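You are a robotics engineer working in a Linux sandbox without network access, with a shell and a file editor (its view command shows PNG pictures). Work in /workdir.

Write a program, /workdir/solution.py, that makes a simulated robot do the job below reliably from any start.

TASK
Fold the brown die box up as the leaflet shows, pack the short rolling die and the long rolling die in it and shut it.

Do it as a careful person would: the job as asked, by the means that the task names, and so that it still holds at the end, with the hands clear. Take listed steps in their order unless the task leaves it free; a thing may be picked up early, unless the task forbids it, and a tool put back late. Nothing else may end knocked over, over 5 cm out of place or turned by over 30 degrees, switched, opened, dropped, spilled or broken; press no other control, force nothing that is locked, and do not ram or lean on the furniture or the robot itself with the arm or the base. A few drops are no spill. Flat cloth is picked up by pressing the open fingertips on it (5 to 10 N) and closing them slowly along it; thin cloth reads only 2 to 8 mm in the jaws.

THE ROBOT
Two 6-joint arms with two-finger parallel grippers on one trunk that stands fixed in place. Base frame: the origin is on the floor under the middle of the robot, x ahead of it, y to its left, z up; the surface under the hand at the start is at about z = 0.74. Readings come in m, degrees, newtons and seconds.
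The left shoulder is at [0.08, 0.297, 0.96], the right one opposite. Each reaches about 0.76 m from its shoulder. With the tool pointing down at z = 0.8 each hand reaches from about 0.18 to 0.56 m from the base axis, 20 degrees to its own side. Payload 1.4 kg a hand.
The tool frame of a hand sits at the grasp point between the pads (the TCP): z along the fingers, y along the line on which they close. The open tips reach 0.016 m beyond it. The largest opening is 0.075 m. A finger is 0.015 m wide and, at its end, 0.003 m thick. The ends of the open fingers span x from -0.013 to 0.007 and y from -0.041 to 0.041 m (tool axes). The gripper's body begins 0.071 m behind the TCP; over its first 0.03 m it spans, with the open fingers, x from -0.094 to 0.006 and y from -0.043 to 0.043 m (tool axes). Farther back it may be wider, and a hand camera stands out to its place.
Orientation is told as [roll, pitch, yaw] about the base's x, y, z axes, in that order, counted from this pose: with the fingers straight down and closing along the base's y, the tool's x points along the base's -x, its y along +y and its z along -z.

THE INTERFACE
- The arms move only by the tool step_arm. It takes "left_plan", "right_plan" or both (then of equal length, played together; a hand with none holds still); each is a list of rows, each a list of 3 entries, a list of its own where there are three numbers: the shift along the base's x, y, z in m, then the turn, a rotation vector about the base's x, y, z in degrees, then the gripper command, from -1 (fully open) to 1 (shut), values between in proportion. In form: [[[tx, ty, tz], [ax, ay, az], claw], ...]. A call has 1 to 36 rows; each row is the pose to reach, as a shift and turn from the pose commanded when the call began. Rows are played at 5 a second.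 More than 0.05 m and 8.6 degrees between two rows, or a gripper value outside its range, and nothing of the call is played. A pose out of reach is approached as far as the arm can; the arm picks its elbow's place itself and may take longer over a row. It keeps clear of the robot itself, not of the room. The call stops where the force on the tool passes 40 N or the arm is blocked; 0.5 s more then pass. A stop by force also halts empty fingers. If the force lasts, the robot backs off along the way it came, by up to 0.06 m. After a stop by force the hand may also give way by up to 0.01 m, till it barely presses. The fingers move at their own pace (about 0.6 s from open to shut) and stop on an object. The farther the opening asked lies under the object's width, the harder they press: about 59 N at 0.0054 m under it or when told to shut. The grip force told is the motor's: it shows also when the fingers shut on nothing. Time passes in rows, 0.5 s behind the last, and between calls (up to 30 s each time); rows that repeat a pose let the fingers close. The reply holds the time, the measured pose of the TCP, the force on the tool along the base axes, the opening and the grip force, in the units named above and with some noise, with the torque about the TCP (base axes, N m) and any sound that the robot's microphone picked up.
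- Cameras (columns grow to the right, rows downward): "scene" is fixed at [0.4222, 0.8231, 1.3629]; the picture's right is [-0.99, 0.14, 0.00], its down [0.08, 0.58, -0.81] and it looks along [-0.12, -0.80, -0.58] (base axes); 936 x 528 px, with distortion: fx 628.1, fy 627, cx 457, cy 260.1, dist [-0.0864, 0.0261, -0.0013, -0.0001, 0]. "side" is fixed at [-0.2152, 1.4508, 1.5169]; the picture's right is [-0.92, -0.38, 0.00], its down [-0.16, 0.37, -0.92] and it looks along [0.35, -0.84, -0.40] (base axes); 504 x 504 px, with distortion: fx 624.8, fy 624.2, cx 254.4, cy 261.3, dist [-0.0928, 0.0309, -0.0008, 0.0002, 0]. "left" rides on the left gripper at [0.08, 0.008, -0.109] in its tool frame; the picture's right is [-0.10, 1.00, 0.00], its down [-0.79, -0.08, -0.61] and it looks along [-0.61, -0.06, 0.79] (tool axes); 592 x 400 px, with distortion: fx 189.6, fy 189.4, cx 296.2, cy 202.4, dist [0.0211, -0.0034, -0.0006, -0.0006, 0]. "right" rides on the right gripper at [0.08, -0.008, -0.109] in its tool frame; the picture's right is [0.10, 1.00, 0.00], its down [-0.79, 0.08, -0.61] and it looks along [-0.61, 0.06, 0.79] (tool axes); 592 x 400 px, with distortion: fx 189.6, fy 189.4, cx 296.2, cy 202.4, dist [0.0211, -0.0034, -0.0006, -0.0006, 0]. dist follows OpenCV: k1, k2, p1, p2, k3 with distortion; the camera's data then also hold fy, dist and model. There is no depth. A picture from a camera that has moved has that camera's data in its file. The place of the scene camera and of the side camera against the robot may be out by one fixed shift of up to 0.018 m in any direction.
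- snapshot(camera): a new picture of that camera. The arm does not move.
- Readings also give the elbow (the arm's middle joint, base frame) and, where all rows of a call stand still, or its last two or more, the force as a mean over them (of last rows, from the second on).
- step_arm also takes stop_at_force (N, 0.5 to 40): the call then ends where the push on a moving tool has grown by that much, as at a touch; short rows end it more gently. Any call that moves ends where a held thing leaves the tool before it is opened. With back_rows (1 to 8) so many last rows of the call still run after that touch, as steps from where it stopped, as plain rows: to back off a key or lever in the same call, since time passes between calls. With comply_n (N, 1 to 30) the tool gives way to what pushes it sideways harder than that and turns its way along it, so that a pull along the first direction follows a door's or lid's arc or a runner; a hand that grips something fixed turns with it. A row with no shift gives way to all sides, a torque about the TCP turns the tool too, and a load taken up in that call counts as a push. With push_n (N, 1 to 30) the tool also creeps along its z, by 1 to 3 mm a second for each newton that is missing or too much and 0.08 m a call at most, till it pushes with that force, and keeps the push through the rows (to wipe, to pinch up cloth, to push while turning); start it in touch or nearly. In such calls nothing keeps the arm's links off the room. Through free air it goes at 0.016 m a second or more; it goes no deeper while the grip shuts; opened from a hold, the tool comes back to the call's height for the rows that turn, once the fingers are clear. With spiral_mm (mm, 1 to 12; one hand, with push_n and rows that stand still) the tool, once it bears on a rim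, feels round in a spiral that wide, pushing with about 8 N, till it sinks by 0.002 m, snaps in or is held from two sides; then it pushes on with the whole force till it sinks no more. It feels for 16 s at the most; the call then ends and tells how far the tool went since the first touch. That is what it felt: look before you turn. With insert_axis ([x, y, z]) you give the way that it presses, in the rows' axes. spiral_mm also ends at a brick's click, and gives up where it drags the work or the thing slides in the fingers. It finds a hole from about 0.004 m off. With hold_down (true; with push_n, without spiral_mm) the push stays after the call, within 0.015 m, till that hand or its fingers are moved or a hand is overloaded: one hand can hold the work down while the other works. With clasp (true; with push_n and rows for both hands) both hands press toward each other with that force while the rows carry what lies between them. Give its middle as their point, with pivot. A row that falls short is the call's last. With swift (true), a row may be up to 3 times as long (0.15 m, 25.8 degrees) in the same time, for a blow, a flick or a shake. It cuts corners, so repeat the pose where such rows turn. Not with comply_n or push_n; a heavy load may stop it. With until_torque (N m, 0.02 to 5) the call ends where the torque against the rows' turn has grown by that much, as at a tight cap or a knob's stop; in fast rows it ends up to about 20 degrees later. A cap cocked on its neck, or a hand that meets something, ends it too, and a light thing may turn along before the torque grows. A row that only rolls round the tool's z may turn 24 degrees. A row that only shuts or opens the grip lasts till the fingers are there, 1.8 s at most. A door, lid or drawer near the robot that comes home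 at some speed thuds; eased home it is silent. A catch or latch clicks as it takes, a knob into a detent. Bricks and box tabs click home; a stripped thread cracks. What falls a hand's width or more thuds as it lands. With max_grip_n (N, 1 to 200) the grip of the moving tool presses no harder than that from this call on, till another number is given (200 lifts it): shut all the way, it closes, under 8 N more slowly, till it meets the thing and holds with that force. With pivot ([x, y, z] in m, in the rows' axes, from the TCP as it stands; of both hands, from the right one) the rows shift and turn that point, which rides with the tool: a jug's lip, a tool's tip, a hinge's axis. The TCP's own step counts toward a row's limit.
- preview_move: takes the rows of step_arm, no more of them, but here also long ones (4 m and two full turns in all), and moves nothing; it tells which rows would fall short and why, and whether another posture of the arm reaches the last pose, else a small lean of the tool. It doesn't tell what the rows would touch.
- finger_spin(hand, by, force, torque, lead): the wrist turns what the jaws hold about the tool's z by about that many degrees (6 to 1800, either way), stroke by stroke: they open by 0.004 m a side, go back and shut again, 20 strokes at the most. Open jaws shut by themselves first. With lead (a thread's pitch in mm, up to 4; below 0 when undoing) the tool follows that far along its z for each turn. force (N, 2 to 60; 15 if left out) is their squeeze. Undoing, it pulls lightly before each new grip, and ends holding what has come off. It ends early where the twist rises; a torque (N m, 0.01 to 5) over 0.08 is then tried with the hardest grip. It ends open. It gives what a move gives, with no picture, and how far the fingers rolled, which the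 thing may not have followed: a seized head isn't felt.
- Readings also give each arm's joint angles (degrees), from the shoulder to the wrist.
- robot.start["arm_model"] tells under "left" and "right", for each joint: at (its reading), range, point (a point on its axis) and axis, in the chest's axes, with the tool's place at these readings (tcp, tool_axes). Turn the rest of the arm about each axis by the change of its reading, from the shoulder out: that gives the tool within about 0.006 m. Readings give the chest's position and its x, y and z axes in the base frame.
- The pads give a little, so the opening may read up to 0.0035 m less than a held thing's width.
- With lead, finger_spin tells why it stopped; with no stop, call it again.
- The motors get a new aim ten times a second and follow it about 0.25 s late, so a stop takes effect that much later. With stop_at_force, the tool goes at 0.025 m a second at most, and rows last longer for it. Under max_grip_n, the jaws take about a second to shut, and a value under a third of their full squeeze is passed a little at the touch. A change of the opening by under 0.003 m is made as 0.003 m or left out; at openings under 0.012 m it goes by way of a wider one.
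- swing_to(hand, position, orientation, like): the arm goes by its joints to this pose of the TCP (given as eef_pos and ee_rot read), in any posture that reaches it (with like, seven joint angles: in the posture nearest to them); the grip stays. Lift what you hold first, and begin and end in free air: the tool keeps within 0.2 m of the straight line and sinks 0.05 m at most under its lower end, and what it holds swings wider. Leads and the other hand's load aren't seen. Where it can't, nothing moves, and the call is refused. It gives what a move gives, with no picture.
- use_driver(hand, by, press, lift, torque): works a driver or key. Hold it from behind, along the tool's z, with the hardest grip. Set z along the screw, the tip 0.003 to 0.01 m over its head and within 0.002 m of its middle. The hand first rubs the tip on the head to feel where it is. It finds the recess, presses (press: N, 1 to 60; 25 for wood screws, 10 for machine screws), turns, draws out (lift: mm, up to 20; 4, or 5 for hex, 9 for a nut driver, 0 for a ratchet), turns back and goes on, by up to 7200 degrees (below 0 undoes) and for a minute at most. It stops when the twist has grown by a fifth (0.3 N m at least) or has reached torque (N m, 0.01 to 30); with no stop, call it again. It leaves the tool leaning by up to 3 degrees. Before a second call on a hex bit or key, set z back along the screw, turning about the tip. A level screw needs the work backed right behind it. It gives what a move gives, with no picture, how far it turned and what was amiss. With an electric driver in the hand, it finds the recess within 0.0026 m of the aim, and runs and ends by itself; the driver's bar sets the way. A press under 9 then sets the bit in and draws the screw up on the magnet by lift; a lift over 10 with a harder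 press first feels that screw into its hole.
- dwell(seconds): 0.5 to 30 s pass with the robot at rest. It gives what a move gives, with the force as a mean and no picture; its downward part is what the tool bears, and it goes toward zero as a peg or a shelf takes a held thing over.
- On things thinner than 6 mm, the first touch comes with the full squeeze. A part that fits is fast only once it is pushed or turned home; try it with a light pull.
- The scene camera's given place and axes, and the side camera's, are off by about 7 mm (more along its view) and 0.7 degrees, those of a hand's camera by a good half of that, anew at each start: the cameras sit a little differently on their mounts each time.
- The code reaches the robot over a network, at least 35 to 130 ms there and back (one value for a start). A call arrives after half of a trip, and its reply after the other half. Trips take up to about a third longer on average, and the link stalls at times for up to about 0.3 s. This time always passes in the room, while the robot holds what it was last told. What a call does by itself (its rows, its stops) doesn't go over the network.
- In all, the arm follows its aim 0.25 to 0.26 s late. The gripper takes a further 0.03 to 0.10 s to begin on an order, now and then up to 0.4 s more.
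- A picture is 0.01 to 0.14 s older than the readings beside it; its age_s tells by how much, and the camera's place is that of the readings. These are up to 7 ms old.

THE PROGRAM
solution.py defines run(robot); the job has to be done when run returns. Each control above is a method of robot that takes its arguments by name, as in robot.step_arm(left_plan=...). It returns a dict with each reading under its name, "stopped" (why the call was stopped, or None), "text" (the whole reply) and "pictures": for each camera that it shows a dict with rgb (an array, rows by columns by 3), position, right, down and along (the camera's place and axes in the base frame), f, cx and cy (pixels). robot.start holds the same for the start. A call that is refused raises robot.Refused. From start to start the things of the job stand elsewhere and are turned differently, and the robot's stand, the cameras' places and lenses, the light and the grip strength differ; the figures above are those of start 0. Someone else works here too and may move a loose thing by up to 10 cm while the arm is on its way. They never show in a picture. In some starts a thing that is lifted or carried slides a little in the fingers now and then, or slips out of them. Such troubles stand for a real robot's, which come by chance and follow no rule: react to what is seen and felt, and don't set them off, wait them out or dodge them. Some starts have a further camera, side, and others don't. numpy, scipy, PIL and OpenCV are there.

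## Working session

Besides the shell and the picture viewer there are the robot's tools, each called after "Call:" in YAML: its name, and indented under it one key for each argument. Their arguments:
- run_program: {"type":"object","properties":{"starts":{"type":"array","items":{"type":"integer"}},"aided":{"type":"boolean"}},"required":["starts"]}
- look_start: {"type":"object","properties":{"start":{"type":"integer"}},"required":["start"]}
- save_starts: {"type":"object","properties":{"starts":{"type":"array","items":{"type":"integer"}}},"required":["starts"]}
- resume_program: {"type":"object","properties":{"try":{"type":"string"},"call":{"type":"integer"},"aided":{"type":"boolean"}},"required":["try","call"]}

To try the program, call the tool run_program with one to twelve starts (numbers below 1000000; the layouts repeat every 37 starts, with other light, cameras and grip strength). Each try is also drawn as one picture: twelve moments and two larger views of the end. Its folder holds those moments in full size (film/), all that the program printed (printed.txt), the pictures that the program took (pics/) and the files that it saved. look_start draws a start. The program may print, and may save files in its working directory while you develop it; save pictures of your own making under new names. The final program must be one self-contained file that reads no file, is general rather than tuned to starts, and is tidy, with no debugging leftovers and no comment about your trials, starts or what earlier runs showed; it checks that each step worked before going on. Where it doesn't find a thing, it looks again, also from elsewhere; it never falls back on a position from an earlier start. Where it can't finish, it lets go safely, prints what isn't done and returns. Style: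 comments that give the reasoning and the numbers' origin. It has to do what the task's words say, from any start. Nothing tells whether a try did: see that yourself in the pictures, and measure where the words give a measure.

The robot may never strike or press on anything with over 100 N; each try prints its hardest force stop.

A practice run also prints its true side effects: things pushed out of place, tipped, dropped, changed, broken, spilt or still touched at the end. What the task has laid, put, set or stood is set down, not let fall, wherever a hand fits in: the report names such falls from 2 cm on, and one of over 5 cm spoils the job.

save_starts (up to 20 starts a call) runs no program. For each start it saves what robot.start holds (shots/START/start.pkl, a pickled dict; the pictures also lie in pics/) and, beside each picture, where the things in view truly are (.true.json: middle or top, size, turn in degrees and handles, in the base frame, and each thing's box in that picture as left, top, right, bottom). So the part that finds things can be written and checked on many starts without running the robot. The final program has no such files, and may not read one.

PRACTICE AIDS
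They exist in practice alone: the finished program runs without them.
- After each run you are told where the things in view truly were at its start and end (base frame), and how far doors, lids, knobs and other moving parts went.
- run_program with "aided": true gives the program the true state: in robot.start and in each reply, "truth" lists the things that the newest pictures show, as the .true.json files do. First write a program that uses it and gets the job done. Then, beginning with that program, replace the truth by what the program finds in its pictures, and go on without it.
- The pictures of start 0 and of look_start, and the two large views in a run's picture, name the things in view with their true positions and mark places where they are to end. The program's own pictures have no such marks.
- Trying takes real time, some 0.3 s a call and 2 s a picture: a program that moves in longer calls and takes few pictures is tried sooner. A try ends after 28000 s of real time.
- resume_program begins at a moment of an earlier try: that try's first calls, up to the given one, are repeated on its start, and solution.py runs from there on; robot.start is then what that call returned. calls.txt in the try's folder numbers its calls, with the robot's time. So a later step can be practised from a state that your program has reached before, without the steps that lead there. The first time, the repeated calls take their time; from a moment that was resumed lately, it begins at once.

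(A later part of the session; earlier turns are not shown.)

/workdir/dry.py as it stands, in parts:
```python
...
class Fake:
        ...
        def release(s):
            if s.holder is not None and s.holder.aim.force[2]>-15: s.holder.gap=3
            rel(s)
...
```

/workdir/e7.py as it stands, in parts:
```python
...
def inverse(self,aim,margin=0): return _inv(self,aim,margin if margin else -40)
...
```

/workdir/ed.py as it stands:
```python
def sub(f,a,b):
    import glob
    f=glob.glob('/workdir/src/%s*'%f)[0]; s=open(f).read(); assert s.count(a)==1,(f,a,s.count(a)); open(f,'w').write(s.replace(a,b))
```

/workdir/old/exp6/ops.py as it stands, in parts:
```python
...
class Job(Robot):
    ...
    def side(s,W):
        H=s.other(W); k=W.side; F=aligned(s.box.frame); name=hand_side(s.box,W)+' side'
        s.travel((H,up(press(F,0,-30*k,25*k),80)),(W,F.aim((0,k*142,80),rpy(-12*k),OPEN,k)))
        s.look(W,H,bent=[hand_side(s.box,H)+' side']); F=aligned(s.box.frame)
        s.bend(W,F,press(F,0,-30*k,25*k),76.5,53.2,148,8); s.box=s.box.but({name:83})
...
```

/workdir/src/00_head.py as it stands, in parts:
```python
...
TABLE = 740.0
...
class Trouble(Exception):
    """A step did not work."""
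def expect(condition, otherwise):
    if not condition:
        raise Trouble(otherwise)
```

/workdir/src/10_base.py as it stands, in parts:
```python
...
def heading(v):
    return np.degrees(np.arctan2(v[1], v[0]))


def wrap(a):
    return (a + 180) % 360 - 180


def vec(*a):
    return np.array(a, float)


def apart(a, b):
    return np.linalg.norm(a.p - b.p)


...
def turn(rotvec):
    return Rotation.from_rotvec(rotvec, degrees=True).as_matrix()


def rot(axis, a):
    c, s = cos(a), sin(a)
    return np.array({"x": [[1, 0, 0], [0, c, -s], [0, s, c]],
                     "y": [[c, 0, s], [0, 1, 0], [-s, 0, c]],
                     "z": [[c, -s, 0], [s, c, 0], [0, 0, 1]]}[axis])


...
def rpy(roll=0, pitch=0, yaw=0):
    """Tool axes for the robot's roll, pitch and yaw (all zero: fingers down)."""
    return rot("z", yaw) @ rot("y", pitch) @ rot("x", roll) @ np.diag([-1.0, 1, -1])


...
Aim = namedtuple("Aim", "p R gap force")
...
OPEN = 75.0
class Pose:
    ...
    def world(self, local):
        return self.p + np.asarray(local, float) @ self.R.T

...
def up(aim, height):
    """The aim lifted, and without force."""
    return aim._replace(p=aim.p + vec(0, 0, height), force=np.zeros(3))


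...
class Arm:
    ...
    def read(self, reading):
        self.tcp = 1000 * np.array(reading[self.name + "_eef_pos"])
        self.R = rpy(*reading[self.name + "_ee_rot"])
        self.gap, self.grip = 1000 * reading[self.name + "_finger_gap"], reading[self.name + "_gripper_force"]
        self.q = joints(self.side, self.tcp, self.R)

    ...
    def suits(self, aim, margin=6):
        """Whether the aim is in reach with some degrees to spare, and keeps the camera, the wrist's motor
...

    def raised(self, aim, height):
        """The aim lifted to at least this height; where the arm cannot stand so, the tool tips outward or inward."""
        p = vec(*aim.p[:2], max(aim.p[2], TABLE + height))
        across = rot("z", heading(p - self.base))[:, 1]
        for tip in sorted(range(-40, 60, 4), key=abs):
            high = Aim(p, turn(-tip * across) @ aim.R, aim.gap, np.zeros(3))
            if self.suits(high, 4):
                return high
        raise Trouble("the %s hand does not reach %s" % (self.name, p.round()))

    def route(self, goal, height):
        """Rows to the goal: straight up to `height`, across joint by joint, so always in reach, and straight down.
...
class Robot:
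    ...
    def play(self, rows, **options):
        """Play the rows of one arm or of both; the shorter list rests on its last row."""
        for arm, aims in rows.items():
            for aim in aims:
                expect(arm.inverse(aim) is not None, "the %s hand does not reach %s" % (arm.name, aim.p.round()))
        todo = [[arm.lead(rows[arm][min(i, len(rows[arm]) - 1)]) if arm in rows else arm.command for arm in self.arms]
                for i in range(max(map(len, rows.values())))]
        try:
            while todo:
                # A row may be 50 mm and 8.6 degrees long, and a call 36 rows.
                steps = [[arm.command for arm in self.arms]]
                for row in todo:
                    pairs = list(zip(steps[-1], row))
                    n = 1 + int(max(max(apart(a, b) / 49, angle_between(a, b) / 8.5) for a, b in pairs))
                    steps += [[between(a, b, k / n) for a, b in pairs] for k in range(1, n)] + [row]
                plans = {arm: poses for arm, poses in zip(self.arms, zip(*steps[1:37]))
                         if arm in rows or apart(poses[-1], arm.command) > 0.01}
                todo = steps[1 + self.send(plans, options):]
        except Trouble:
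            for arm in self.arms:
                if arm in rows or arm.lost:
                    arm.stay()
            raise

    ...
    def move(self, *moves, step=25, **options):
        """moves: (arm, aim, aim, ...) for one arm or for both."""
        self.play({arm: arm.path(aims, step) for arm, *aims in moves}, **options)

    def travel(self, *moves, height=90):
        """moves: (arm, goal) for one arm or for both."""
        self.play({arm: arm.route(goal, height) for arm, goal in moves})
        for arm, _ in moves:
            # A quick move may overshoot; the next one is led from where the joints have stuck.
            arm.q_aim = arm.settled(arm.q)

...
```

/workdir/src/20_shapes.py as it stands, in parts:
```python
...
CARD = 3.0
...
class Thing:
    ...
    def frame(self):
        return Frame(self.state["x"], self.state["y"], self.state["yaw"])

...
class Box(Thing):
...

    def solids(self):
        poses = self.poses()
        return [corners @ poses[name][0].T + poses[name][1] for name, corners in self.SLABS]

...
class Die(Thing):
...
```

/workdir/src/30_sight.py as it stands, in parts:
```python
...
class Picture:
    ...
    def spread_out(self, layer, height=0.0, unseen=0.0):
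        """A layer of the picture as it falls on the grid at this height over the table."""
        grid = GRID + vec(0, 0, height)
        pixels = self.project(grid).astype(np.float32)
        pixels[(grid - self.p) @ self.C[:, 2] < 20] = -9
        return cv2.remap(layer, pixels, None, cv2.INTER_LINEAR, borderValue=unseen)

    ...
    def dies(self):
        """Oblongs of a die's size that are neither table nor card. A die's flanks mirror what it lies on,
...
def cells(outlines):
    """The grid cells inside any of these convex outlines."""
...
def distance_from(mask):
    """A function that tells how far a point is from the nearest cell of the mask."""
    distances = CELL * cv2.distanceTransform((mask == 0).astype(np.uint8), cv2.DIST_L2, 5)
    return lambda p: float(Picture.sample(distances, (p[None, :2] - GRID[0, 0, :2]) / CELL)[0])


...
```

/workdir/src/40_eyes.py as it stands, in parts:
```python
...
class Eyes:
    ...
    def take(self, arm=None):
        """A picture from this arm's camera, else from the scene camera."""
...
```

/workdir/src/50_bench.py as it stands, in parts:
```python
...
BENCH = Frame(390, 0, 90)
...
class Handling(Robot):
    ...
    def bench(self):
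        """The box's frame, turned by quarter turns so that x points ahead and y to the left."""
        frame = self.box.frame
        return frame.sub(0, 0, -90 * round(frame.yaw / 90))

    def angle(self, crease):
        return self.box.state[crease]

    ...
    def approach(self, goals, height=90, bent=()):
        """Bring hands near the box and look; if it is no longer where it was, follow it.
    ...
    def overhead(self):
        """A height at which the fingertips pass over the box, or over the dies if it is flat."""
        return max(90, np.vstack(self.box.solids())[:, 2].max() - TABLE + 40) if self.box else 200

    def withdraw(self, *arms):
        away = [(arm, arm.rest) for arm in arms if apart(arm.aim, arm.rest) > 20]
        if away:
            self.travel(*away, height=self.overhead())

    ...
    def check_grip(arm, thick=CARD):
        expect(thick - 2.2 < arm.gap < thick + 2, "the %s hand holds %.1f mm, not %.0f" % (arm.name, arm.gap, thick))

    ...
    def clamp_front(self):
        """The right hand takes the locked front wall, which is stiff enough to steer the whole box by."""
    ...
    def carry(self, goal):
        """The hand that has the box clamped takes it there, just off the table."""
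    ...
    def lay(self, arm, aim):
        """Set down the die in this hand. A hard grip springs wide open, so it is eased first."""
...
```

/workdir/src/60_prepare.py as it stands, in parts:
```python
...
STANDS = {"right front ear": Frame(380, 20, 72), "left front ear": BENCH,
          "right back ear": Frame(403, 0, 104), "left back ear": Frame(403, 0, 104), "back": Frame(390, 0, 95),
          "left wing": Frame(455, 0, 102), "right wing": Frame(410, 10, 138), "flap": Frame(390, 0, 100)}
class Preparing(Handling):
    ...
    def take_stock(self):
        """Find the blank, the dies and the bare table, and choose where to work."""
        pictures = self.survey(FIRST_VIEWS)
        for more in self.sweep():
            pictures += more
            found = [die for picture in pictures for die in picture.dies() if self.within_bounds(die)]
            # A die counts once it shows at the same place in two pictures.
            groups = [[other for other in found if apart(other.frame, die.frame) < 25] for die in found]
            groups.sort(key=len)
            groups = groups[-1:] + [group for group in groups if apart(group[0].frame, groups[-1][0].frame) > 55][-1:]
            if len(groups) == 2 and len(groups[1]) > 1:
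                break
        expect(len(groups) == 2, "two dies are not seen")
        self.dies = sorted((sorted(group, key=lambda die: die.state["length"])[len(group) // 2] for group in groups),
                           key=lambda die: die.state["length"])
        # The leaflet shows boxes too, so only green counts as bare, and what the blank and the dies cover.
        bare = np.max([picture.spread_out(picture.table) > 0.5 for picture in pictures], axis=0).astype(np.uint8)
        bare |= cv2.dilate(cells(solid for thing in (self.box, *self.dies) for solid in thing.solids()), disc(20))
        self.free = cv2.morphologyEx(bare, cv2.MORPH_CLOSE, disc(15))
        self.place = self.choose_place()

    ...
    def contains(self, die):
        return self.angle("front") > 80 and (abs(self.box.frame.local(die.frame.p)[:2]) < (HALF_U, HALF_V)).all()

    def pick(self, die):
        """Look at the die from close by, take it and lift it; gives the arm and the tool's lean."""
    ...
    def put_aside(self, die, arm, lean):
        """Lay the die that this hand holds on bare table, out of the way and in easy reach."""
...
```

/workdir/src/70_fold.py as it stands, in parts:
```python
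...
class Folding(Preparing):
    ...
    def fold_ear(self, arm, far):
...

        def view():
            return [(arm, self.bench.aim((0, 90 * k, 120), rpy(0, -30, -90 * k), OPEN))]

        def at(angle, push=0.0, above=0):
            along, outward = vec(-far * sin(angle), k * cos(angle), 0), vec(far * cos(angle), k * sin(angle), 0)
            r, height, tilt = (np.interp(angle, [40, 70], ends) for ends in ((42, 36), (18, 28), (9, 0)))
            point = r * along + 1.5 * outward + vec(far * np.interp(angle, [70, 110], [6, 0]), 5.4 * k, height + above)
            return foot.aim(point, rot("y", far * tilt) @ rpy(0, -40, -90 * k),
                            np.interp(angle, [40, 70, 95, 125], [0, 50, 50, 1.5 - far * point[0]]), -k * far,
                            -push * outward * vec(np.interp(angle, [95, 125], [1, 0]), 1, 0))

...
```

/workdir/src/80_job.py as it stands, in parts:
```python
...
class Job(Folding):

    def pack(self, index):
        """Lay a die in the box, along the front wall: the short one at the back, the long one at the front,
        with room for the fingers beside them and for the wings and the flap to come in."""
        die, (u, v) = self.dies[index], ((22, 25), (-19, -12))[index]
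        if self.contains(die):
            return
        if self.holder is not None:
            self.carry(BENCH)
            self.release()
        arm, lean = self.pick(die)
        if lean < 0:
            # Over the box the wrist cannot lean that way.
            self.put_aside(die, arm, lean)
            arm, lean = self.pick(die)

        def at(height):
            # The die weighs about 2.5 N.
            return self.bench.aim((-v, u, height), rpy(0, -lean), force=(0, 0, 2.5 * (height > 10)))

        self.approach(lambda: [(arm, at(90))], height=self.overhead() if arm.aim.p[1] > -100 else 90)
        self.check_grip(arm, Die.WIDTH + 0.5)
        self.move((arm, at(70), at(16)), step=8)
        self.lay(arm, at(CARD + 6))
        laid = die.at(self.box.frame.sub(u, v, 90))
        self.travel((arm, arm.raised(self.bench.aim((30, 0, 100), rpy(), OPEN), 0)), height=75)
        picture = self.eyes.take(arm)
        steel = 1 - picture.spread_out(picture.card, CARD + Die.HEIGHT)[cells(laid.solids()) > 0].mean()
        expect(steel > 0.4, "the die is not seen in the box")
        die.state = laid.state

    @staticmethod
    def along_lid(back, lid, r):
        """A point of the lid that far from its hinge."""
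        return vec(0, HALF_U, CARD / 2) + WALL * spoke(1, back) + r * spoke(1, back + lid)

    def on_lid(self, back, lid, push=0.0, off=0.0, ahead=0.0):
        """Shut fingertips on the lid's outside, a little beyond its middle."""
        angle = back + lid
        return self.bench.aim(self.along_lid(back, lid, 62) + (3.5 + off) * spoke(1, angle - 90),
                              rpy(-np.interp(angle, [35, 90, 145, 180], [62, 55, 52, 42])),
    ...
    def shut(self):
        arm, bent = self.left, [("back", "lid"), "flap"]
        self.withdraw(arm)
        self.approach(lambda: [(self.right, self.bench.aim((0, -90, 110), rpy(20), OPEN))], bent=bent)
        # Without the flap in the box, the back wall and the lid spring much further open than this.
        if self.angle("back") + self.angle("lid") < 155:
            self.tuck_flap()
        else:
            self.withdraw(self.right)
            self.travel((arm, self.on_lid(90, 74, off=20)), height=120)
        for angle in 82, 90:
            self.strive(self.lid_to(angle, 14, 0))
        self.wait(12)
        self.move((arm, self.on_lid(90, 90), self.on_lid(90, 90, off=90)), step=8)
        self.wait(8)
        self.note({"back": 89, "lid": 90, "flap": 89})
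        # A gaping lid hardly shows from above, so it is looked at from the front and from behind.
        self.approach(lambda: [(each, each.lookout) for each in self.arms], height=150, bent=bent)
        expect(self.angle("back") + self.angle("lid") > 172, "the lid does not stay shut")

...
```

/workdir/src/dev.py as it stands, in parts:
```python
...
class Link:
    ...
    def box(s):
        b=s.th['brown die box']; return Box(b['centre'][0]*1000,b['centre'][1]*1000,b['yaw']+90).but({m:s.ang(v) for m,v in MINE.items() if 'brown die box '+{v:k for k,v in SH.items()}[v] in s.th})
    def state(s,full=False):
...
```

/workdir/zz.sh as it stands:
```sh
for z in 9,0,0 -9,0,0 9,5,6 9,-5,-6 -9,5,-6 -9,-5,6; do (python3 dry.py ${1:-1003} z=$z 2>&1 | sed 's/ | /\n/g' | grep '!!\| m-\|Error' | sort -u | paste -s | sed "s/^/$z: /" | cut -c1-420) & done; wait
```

```bash
cd /workdir && python3 - <<'E'
from ed import sub
sub('10','''    def raised(self, aim, height):
        """The aim lifted to at least this height; where the arm cannot stand so, the tool tips outward or inward."""
        p = vec(*aim.p[:2], max(aim.p[2], TABLE + height))
        across = rot("z", heading(p - self.base))[:, 1]
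        for tip in sorted(range(-40, 60, 4), key=abs):
            high = Aim(p, turn(-tip * across) @ aim.R, aim.gap, np.zeros(3))
            if self.suits(high, 4):
                return high
        raise Trouble("the %s hand does not reach %s" % (self.name, p.round()))
''','''    def tipped(self, aim, tips, test):
        """The aim with the tool tipped outward or inward by the least of these angles that passes the test."""
        across = rot("z", heading(aim.p - self.base))[:, 1]
        for tip in sorted(tips, key=abs):
            trial = aim._replace(R=turn(-tip * across) @ aim.R)
            if test(trial):
                return trial
        raise Trouble("the %s hand does not reach %s" % (self.name, aim.p.round()))

    def reached(self, aim):
        """The wrist's zero may be 8 degrees off, which can put an aim just beyond its range."""
        return self.tipped(aim, range(-12, 13), lambda trial: self.inverse(trial, 2) is not None)

    def raised(self, aim, height):
        """The aim lifted to at least this height, with the tool tipped as far as it takes."""
        high = up(aim, max(0, TABLE + height - aim.p[2]))
        return self.tipped(high, range(-40, 60, 4), partial(self.suits, margin=4))
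''')
sub('10','''        for arm, aims in rows.items():
            for aim in aims:
                expect(arm.inverse(aim) is not None, "the %s hand does not reach %s" % (arm.name, aim.p.round()))
''','''        rows = {arm: [arm.reached(aim) for aim in aims] for arm, aims in rows.items()}
''')
sub('60','''        self.dies = sorted((sorted(group, key=lambda die: die.state["length"])[len(group) // 2] for group in groups),
                           key=lambda die: die.state["length"])
''','''        # Seen aslant, a die looks longer than it is.
        self.dies = sorted((min(group, key=Die.length) for group in groups), key=Die.length)
''')
sub('20','''    def solids(self):
        return [self.frame.world([(u * self.state["length"] / 2,''','''    def length(self):
        return self.state["length"]

    def solids(self):
        return [self.frame.world([(u * self.length() / 2,''')
s=open('src/80_job.py').read()
a=s.index('    def pack(self'); b=s.index('    @staticmethod\n    def along_lid')
s=s[:a]+'''    def stands_at(self, goal):
        return apart(self.box.frame, goal) < 40 and abs(wrap(goal.yaw - self.box.state["yaw"])) < 10

    def stand(self, goal):
        """Leave the open box standing there."""
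        if self.holder is not None or not self.stands_at(goal):
            self.withdraw(*[self.left] * (self.holder is None))
            self.clamp_front()
            self.carry(goal)
            self.release()

    def pack(self, index):
        """Lay a die in the box, along the front wall: the short one at the back, the long one at the front,
        with room for the fingers beside them and for the wings and the flap to come in."""
        die, (u, v) = self.dies[index], ((22, -15), (-19, -12))[index]
        if self.contains(die):
            return
        # A die that slips must not fall far or onto the sloping lid. So it travels low, to the front wall or,
        # with the lid turned out of the left hand's way, to the far side.
        stand, gate = (STANDS["right wing"], (40, -165)) if die.state["y"] > 0 else (BENCH, (-125, v))
        self.stand(stand)
        arm, lean = self.pick(die)
        if lean < 0:
            # Over the box the wrist cannot lean that way.
            self.put_aside(die, arm, lean)
            arm, lean = self.pick(die)

        def at(u, v, height):
            # The die weighs about 2.5 N.
            aim = self.box.frame.aim((u, v, height), rpy(0, -lean, -90))
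            return arm.raised(aim, 0)._replace(force=vec(0, 0, 2.5 * (height > 10)))

        clearance = distance_from(cells(self.box.solids()))
        low = min(clearance(row.p) for row in arm.route(at(*gate, 35), 35)) > 55
        self.travel((arm, at(*gate, 35 if low else 90)), height=35 if low else self.overhead())
        self.check_grip(arm, Die.WIDTH + 0.5)
        self.approach(lambda: [(arm, at(u, v, 85))], height=85)
        self.check_grip(arm, Die.WIDTH + 0.5)
        self.move((arm, at(u, v, 65), at(u, v, 16)), step=8)
        self.lay(arm, at(u, v, CARD + 6))
        laid = die.at(self.box.frame.sub(u, v, 90))
        self.travel((arm, arm.raised(self.box.frame.aim((0, -30, 100), rpy(0, 0, -90), OPEN), 0)), height=75)
        picture = self.eyes.take(arm)
        steel = 1 - picture.spread_out(picture.card, CARD + Die.HEIGHT)[cells(laid.solids()) > 0].mean()
        expect(steel > 0.4, "the die is not seen in the box")
        die.state = laid.state

'''+s[b:]
s=s.replace('''        self.withdraw(arm)
        self.approach(lambda: [(self.right, self.bench.aim((0, -90, 110), rpy(20), OPEN))], bent=bent)
''','''
        def view():
            return [(self.right, self.box.frame.aim((-90, 0, 110), rpy(20, 0, -90), OPEN))]

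        self.withdraw(arm)
        self.approach(view, bent=bent)
        if self.angle("back") + self.angle("lid") < 120 and not self.stands_at(BENCH):
            self.stand(BENCH)
            self.approach(view, bent=bent)
''')
open('src/80_job.py','w').write(s)
E
python3 mk.py; python3 dry.py 1003 1007 | sed 's/ | /\n/g' | grep "^1[6-9]\|^10\|!!" | paste -s | cut -c1-900; sh zz.sh
```

```text
1003 T850 ce [395.0, 40.0] 0	19 tuck_flap:28 c17 finger/finger@1	19 tuck_flap:30 c13 finger/finger@1	19 tuck_flap:30 c9 finger/finger@1	19 tuck_flap:30 c8 finger/finger@0	1007 T852 ce [395.0, 40.0] 0	19 tuck_flap:28 c17 finger/finger@1	19 tuck_flap:30 c13 finger/finger@1	19 tuck_flap:30 c9 finger/finger@1	19 tuck_flap:30 c8 finger/finger@0
9,-5,-6: !! Could not move the long die aside: the right hand does not reach [ 250. -248.  771.].
-9,5,-6: 
9,5,6: 
-9,-5,6: 
-9,0,0: 
9,0,0: 
```

```bash
cd /workdir && ls && wc -l src/*.py && cat mk.py
```

```text
bal.py
cam.py
clr.py
cls.py
dd.py
dry.py
e.py
e5.py
e6.py
e7.py
ed.py
fit0.py
fr.py
fr2.py
geo.py
last.sh
leaf.json
leaf.py
leaf2.py
leaflets.json
lg.sh
lib.py
lib0.py
lib1.py
lk.py
mk.py
mont.py
mos.py
old
p1.py
p2.py
p3.py
pics
plan.py
rd.py
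runs
shots
side.py
sm.py
solution.py
src
start0
steel.pkl
steel.py
steel2.py
steel3.py
t.py
t1.py
t2.py
tips.py
top.py
v
vis.py
vw.py
x.py
x1.py
zz.sh
    30 src/00_head.py
   403 src/10_base.py
   104 src/20_shapes.py
   259 src/30_sight.py
    77 src/40_eyes.py
   200 src/50_bench.py
   237 src/60_prepare.py
   352 src/70_fold.py
   174 src/80_job.py
   136 src/dev.py
  1972 total
"""python3 mk.py [last=N] [fails=N] [RUN_startN STEP] [extra.py] | final"""
import sys,pickle,glob,re,os
def recs(r):
    d=sorted(glob.glob('/workdir/runs/%s*'%(r if '_' in r else '%03d_'%int(r))))[0]; f=open(d+'/rec.pkl','rb'); o=[]
    try:
        while 1: o.append(pickle.load(f))
    except EOFError: return d,o
if __name__=='__main__':
    opt=dict(last=99,fails=2); opt.update({a.split('=')[0]:int(a.split('=')[1]) for a in sys.argv[1:] if '=' in a})
    extra=[a for a in sys.argv[1:] if a.endswith('.py')]; pos=[a for a in sys.argv[1:] if '=' not in a and not a.endswith('.py')]
    core='\n\n'.join(open(f).read() for f in sorted(glob.glob('src/[0-9]*.py'))); st=None
    if pos==['final']: open('solution.py','w').write(core); sys.exit()
    for run,step in zip(pos[::2],pos[1::2]):
        step,_,new=step.partition(':'); step,_,k=step.partition('.'); d,rec=recs(run); r=[r for r in rec if r['step']==int(step)][int(k or 0)]; q=[x['r'] for x in rec if x['n']<=r['n'] and 'left_eef_pos' in x['r']][-1]
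        cams=pickle.load(open(sorted(glob.glob('runs/*_start'+d.split('start')[1]+'/cams.pkl'))[-1],'rb'))
        st=(st or [])+[([q['t']/1000,*q['left_eef_pos'],*q['right_eef_pos']],pickle.dumps((r['n'],r['th'],r['job'],cams,int(new or step))))]; print(d,'call',r['n'],r['tag'],r['name'])
    open('solution.py','w').write('STATE=%r; LAST=%d; FAILS=%d\n'%(st,opt['last'],opt['fails'])+core+''.join('\n\n'+open(f).read() for f in ['src/dev.py']+extra))
```

```bash
cd /workdir && cat src/00_head.py src/10_base.py
```

```text
"""Folds the die box from its flat blank, packs both rolling dies and shuts the lid.

Lengths are in mm, angles in degrees, forces in N. The arms are soft and their readings are off, so the flat
blank first serves as a target to calibrate them. From then on each move is an aim for the fingertips together
with the force that they are to exert. A model of the box is laid on new pictures before and after each fold;
a step that has not worked is tried again from what is then seen.
"""
import copy
import itertools
import re
from collections import namedtuple
from functools import partial

import cv2
import numpy as np
from scipy.ndimage import map_coordinates
from scipy.optimize import least_squares
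from scipy.spatial.transform import Rotation

TABLE = 740.0
SIDE = {"left": 1, "right": -1}


class Trouble(Exception):
    """A step did not work."""


def expect(condition, otherwise):
    if not condition:
        raise Trouble(otherwise)
# ------------------------------------------------------------------ geometry

def sin(a):
    return np.sin(np.radians(a))


def cos(a):
    return np.cos(np.radians(a))


def heading(v):
    return np.degrees(np.arctan2(v[1], v[0]))


def wrap(a):
    return (a + 180) % 360 - 180


def vec(*a):
    return np.array(a, float)


def apart(a, b):
    return np.linalg.norm(a.p - b.p)


def angle_between(a, b):
    return np.linalg.norm(rotvec(b.R @ a.R.T))


def turn(rotvec):
    return Rotation.from_rotvec(rotvec, degrees=True).as_matrix()


def rot(axis, a):
    c, s = cos(a), sin(a)
    return np.array({"x": [[1, 0, 0], [0, c, -s], [0, s, c]],
                     "y": [[c, 0, s], [0, 1, 0], [-s, 0, c]],
                     "z": [[c, -s, 0], [s, c, 0], [0, 0, 1]]}[axis])


def rotvec(R):
    return Rotation.from_matrix(R).as_rotvec(degrees=True)


def rpy(roll=0, pitch=0, yaw=0):
    """Tool axes for the robot's roll, pitch and yaw (all zero: fingers down)."""
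    return rot("z", yaw) @ rot("y", pitch) @ rot("x", roll) @ np.diag([-1.0, 1, -1])


# An aim for one hand: the point midway between the fingertips, the tool axes,
# the opening, and the force that the fingers are to exert there.
Aim = namedtuple("Aim", "p R gap force")
TIP = vec(-3, 0, 16)    # that point in the tool frame
OPEN = 75.0


class Pose:
    """An origin and axes in the room."""

    def __init__(self, p, R):
        self.p, self.R = p, R

    def world(self, local):
        return self.p + np.asarray(local, float) @ self.R.T

    def local(self, world):
        return (world - self.p) @ self.R

    def at(self, point, R=np.eye(3)):
        return Pose(self.world(point), self.R @ R)

    def aim(self, point, R, gap=0.0, finger=0, force=(0, 0, 0)):
        """Put the middle (finger 0) or the pad's end of one finger (+1, -1) at a local point."""
        R = self.R @ R
        return Aim(self.world(point) - R[:, 1] * finger * gap / 2, R, gap, self.R @ force)

    def ride(self, aim, other):
        """Where the aim gets to if it is fixed to this pose and the pose moves to the other."""
        return aim._replace(p=other.world(self.local(aim.p)), R=other.R @ self.R.T @ aim.R)


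class Frame(Pose):
    """A place and heading on the table; z counts from the table top."""

    def __init__(self, x, y, yaw):
        super().__init__(vec(x, y, TABLE), rot("z", yaw))
        self.yaw = yaw

    def sub(self, u, v, yaw):
        return Frame(*self.world((u, v, 0))[:2], self.yaw + yaw)

    def toward(self, other, steps):
        return [Frame(*(self.p + t * (other.p - self.p))[:2], self.yaw + t * wrap(other.yaw - self.yaw))
                for t in np.linspace(0, 1, steps)]


ROOM = Frame(0, 0, 0)


def up(aim, height):
    """The aim lifted, and without force."""
    return aim._replace(p=aim.p + vec(0, 0, height), force=np.zeros(3))


def drawn(aim, length):
    """The aim drawn back along the fingers, and without force."""
    return aim._replace(p=aim.p - length * aim.R[:, 2], force=np.zeros(3))


def swung(aim, pivot, rotation):
    R = turn(rotation)
    return aim._replace(p=pivot + R @ (aim.p - pivot), R=R @ aim.R)


def between(a, b, t):
    return Aim(a.p + t * (b.p - a.p), turn(t * rotvec(b.R @ a.R.T)) @ a.R,
               a.gap + t * (b.gap - a.gap), a.force + t * (b.force - a.force))


# ---------------------------------------------------------------------- arms

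# Link lengths as robot.start["arm_model"] gives them.
BASE, SHOULDER, UPPER, FORE, WRIST = vec(60, 300, 960), 20, 264, vec(245, 0, 60), 74
HAND = vec(44, 0, 166.3)    # TCP from the wrist centre, tool axes
TRUNK = vec(160, 855)       # x of its front and z of its top, as the pictures show them
LIMITS = np.array([[-150, -88, 16, -88, -88, -118], [150, 118, 175, 88, 88, 118]], float)
# Joint stiffness (N m / rad) and the lag that friction leaves (degrees), from
# comparing commands with readings.
STIFFNESS = vec(80, 80, 80, 10, 10, 10)
LAG = vec(0.4, 0.95, 0.65, 0.7, 0.6, 0.45)
# What lies behind the motors, from comparing readings with pictures of the blank: play in degrees,
# flex as a share of the motors' own give, and the wrist's sag under the hand's weight.
PLAY, FLEX = 0.09, 0.13


def sag(q):
    return vec(0, 0, 0, 0.75 * sin(q[1] + q[2] + q[3]), 0, 0)


def chain(side, q):
    """Points on the six joint axes, the axes, the TCP and the tool axes."""
    p, A = BASE * [1, side, 1], np.eye(3)
    points, axes = [], []
    links = vec(0, 0, 0), vec(SHOULDER, 0, 0), vec(0, 0, UPPER), FORE, vec(WRIST, 0, 0), vec(0, 0, 0)
    for link, axis, angle in zip(links, "zyyyzx", q - vec(0, 0, 90, 0, 0, 0)):
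        p = p + A @ link
        points.append(p)
        axes.append(A[:, "xyz".index(axis)])
        A = A @ rot(axis, angle)
    R = A @ rot("y", 90)
    return np.array(points), np.array(axes), p + R @ HAND, R


def joints(side, tcp, R):
    """Joint angles for a pose, elbow up; beyond the reach the elbow comes out past its limits."""
    x, z = R[:, 0], R[:, 2]
    w = tcp - R @ HAND - BASE * [1, side, 1]
    q1 = heading(w)
    out, across = rot("z", q1)[:, :2].T
    d = vec(z @ out, z[2])
    q5 = heading((np.hypot(*d), z @ across))
    d /= np.hypot(*d)
    r, h = vec(w @ out - SHOULDER, w[2]) - WRIST * d
    fore = np.linalg.norm(FORE)
    c = np.clip((r * r + h * h - UPPER ** 2 - fore ** 2) / (2 * UPPER * fore), -1, 1)
    bend = np.degrees(np.arccos(c))
    q2 = heading((h, r)) - heading((UPPER + fore * c, fore * sin(bend)))
    q3 = bend + heading(FORE[::2])
    q4 = wrap(90 - heading(d) - q2 - q3)
    x0 = np.cross(across, d[0] * out + vec(0, 0, d[1]))
    return vec(q1, q2, q3, q4, q5, heading((x0 @ x, np.cross(x0, x) @ z)))


class Arm:
    """One arm, with what is known of the gap between its readings and the truth."""

    def __init__(self, name, start):
        self.name, self.side = name, SIDE[name]
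        self.zero = np.zeros(6)     # true joint angles less the read ones
        self.shift = np.zeros(3)    # of the whole arm
        self.nudge = np.zeros(3)    # what the last close look added to that shift
        self.read(start)
        self.stay()
        self.command = self.measured()
        self.lost = False           # whether a stop has left the commanded pose in doubt
        self.base = BASE * [1, self.side, 1]
        self.rest = ROOM.aim((280, 370 * self.side, 200), rpy(0, 0, 20 * self.side), OPEN)
        self.lookout = ROOM.aim((360, 265 * self.side, 240), rpy(-28 * self.side, -5), OPEN)
        # The camera on the hand as it is told, in tool axes; the fingertips' error in its picture; its skew.
        picture = Picture(start["pictures"][name])
        self.mount = (picture.p - self.tcp) @ self.R, self.R.T @ picture.C
        self.tip_errors, self.skew = [], np.zeros(3)

    def measured(self):
        """The pose as it is read; the opening is one that keeps hold of whatever the hand grips."""
        return Aim(self.tcp, self.R, 0 if self.grip > 3 else min(self.gap, OPEN), np.zeros(3))

    def stay(self):
        """Aim at where the hand is, without force."""
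        self.drift, self.give = np.zeros(6), np.zeros(6)
        self.q_aim, self.aim = self.q, self.where()._replace(gap=self.measured().gap)

    def read(self, reading):
        self.tcp = 1000 * np.array(reading[self.name + "_eef_pos"])
        self.R = rpy(*reading[self.name + "_ee_rot"])
        self.gap, self.grip = 1000 * reading[self.name + "_finger_gap"], reading[self.name + "_gripper_force"]
        self.q = joints(self.side, self.tcp, self.R)

    def forward(self, q):
        _, _, p, R = chain(self.side, q + self.zero + sag(q))
        return p + self.shift + self.nudge + R @ TIP, R

    def renew(self):
        """After the calibration has changed, the same joint angles mean another aim."""
        self.aim = Aim(*self.forward(self.q_aim), self.aim.gap, self.aim.force)

    def settled(self, q):
        """Read joint angles, less the play and the flex that the motors do not see."""
        return q - PLAY * self.drift - FLEX * self.give

    def where(self):
        return Aim(*self.forward(self.settled(self.q)), min(self.gap, OPEN), np.zeros(3))

    def camera(self, q):
        p, R = self.forward(q)
        R = R @ turn(self.skew)
        error = np.median(self.tip_errors, axis=0) if self.tip_errors else 0
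        return p + R @ (self.mount[0] + error - TIP), R @ self.mount[1]

    def inverse(self, aim, margin=0):
        q = joints(self.side, aim.p - self.shift - self.nudge - aim.R @ TIP, aim.R)
        q = q - self.zero - sag(q)
        return q if (q > LIMITS[0] + margin).all() and (q < LIMITS[1] - margin).all() else None

    def suits(self, aim, margin=6):
        """Whether the aim is in reach with some degrees to spare, and keeps the camera, the wrist's motor
        and the gripper's body 30 mm off the trunk."""
        q = self.inverse(aim, margin)
        if q is None:
            return False
        points, axes, tcp, R = chain(self.side, q)
        parts = vec(tcp + R @ self.mount[0], points[4] + 68 * axes[4], tcp + R @ vec(-70, 0, -86))
        return (np.linalg.norm(np.maximum(parts[:, ::2] - TRUNK, 0), axis=1) - (22, 32, 45) > 30).all()

    def lead(self, aim):
        """The pose to command: each joint is led by its friction and by the give under the wanted force."""
        q = self.inverse(aim)
        self.drift = np.clip(self.drift + (q - self.q_aim) / 0.12, -1, 1)
        self.q_aim, self.aim = q, aim
        points, axes, _, _ = chain(self.side, q + self.zero)
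        self.give = np.degrees(np.cross(axes, aim.p - self.shift - points) @ aim.force / 1000 / STIFFNESS)
        p, R = chain(self.side, q + self.drift * (LAG + PLAY) + (1 + FLEX) * self.give)[2:]
        return Aim(p, R, aim.gap, aim.force)

    def compliance(self, way):
        """How far the tips give this way, in mm for each newton."""
        points, axes, _, _ = chain(self.side, self.q + self.zero)
        levers = np.cross(axes, self.aim.p - self.shift - points) @ way
        return (1 + FLEX) * (levers ** 2 / STIFFNESS).sum() / 1000

    def path(self, aims, step):
        """Rows along straight lines through the aims, at most `step` mm apart."""
        rows, a = [], self.aim
        for b in aims:
            n = max(apart(a, b) / step, angle_between(a, b) / min(7, step),
                    np.linalg.norm(b.force - a.force) / 2, abs(b.gap - a.gap) / (3 * step), 1)
            n = int(np.ceil(n - 0.01))
            rows += [between(a, b, (i + 1) / n) for i in range(n)]
            a = b
        return rows

    def tipped(self, aim, tips, test):
        """The aim with the tool tipped outward or inward by the least of these angles that passes the test."""
        across = rot("z", heading(aim.p - self.base))[:, 1]
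        for tip in sorted(tips, key=abs):
            trial = aim._replace(R=turn(-tip * across) @ aim.R)
            if test(trial):
                return trial
        raise Trouble("the %s hand does not reach %s" % (self.name, aim.p.round()))

    def reached(self, aim):
        """The wrist's zero may be 8 degrees off, which can put an aim just beyond its range."""
        return self.tipped(aim, range(-12, 13), lambda trial: self.inverse(trial, 2) is not None)

    def raised(self, aim, height):
        """The aim lifted to at least this height, with the tool tipped as far as it takes."""
        high = up(aim, max(0, TABLE + height - aim.p[2]))
        return self.tipped(high, range(-40, 60, 4), partial(self.suits, margin=4))

    def route(self, goal, height):
        """Rows to the goal: straight up to `height`, across joint by joint, so always in reach, and straight down.
        The arm draws in early and stretches late, lest it sweep what stands on the table out there."""
        rise, fall = ([self.raised(a, h) for h in np.linspace(a.p[2] - TABLE, height, 5)] for a in (self.aim, goal))
        q0, q1 = self.inverse(rise[-1]), self.inverse(fall[-1])
        n = int(max(apart(rise[-1], fall[-1]) / 35, np.linalg.norm(q1 - q0) / 7)) + 1
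        r0, r1 = (np.linalg.norm((aims[-1].p - self.base)[:2]) for aims in (rise, fall))
        early = np.clip((r0 - r1) / 200, -1, 1) * vec(-1, 1, 1, 1, 0, 0)
        across = [self.raised(Aim(*self.forward(q0 + (t + early * t * (1 - t)) * (q1 - q0)), goal.gap, None), height)
                  for t in np.arange(1, n + 1) / n]
        ends = [aims[1:] if aims[0].p[2] < TABLE + height else [] for aims in (rise, fall)]
        return self.path(ends[0] + across + ends[1][-2::-1] + [goal], 40)


class Robot:
    """The two arms behind the robot's calls."""

    def __init__(self, link):
        self.link = link
        self.left, self.right = Arm("left", link.start), Arm("right", link.start)
        self.arms = self.left, self.right
        self.reply, self.heard = link.start, ""

    def other(self, arm):
        return self.left if arm is self.right else self.right

    def call(self, control, **arguments):
        try:
            self.reply = getattr(self.link, control)(**arguments)
        except self.link.Refused as refusal:
            raise Trouble(refusal) from refusal
        for arm in self.arms:
            arm.read(self.reply)
        self.heard += str(self.reply.get("heard") or "")

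    def play(self, rows, **options):
        """Play the rows of one arm or of both; the shorter list rests on its last row."""
        rows = {arm: [arm.reached(aim) for aim in aims] for arm, aims in rows.items()}
        todo = [[arm.lead(rows[arm][min(i, len(rows[arm]) - 1)]) if arm in rows else arm.command for arm in self.arms]
                for i in range(max(map(len, rows.values())))]
        try:
            while todo:
                # A row may be 50 mm and 8.6 degrees long, and a call 36 rows.
                steps = [[arm.command for arm in self.arms]]
                for row in todo:
                    pairs = list(zip(steps[-1], row))
                    n = 1 + int(max(max(apart(a, b) / 49, angle_between(a, b) / 8.5) for a, b in pairs))
                    steps += [[between(a, b, k / n) for a, b in pairs] for k in range(1, n)] + [row]
                plans = {arm: poses for arm, poses in zip(self.arms, zip(*steps[1:37]))
                         if arm in rows or apart(poses[-1], arm.command) > 0.01}
                todo = steps[1 + self.send(plans, options):]
        except Trouble:
            for arm in self.arms:
                if arm in rows or arm.lost:
                    arm.stay()
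            raise

    def send(self, plans, options):
        """Gives the number of rows that are done."""
        before = [arm.measured() for arm in self.arms]
        self.call("step_arm", **options, **{
            arm.name + "_plan": [[((p - arm.command.p) / 1000).tolist(), rotvec(R @ arm.command.R.T).tolist(),
                                  float(np.clip(1 - 2 * gap / OPEN, -1, 1))] for p, R, gap, _ in poses]
            for arm, poses in plans.items()})
        stop = self.reply["stopped"] or next((key for key in self.reply if "out of reach" in key), None)
        if not stop:
            for arm, poses in plans.items():
                arm.command = poses[-1]
            return len(poses)
        # A stop sets each hand's commanded pose to where the hand was then, which is known only for one at rest.
        for arm, pose in zip(self.arms, before):
            arm.command, arm.lost = arm.measured() if arm in plans else pose, True
        # Springy card passes for a thing that is held and lost. Where a grip matters, it is checked afterward.
        row = re.search(r"row (\d+).*left the tool", stop)
        expect(row, stop)
        return max(int(row.group(1)) - 1, 1)

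    def move(self, *moves, step=25, **options):
        """moves: (arm, aim, aim, ...) for one arm or for both."""
        self.play({arm: arm.path(aims, step) for arm, *aims in moves}, **options)

    def travel(self, *moves, height=90):
        """moves: (arm, goal) for one arm or for both."""
        self.play({arm: arm.route(goal, height) for arm, goal in moves})
        for arm, _ in moves:
            # A quick move may overshoot; the next one is led from where the joints have stuck.
            arm.q_aim = arm.settled(arm.q)

    def regain(self, arm):
        """Rows count from the commanded pose, which a stop leaves unknown; a swing sets it anew."""
        position, orientation = vec(300, 370 * arm.side, TABLE + 220), [0, 0, 20 * arm.side]
        self.call("swing_to", hand=arm.name, position=(position / 1000).tolist(), orientation=orientation,
                  like=list(self.link.start[arm.name + "_joint angles"]))
        arm.stay()
        arm.command, arm.lost = arm.measured()._replace(p=position, R=rpy(*orientation)), False

    def strive(self, *moves, tries=3):
        """moves: (arm, aim, way, least, most). The arms are soft, so each one's push along its way is raised or
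        eased, between least and most newtons, until its tips are at the aim. Gives how far each falls short."""
        pushes = [(arm.aim.force - aim.force) @ way for arm, aim, way, _, _ in moves]
        for _ in range(tries):
            pushes = [np.clip(push, *move[3:]) for push, move in zip(pushes, moves)]
            self.move(*[(arm, aim._replace(force=aim.force + push * way))
                        for push, (arm, aim, way, _, _) in zip(pushes, moves)], step=6)
            short = [(aim.p - arm.where().p) @ way for arm, aim, way, _, _ in moves]
            if max(map(abs, short)) < 1.5:
                break
            pushes = [push + miss / arm.compliance(way)
                      for push, miss, (arm, _, way, _, _) in zip(pushes, short, moves)]
        return short

    def wait(self, seconds):
        self.call("dwell", seconds=seconds)
```

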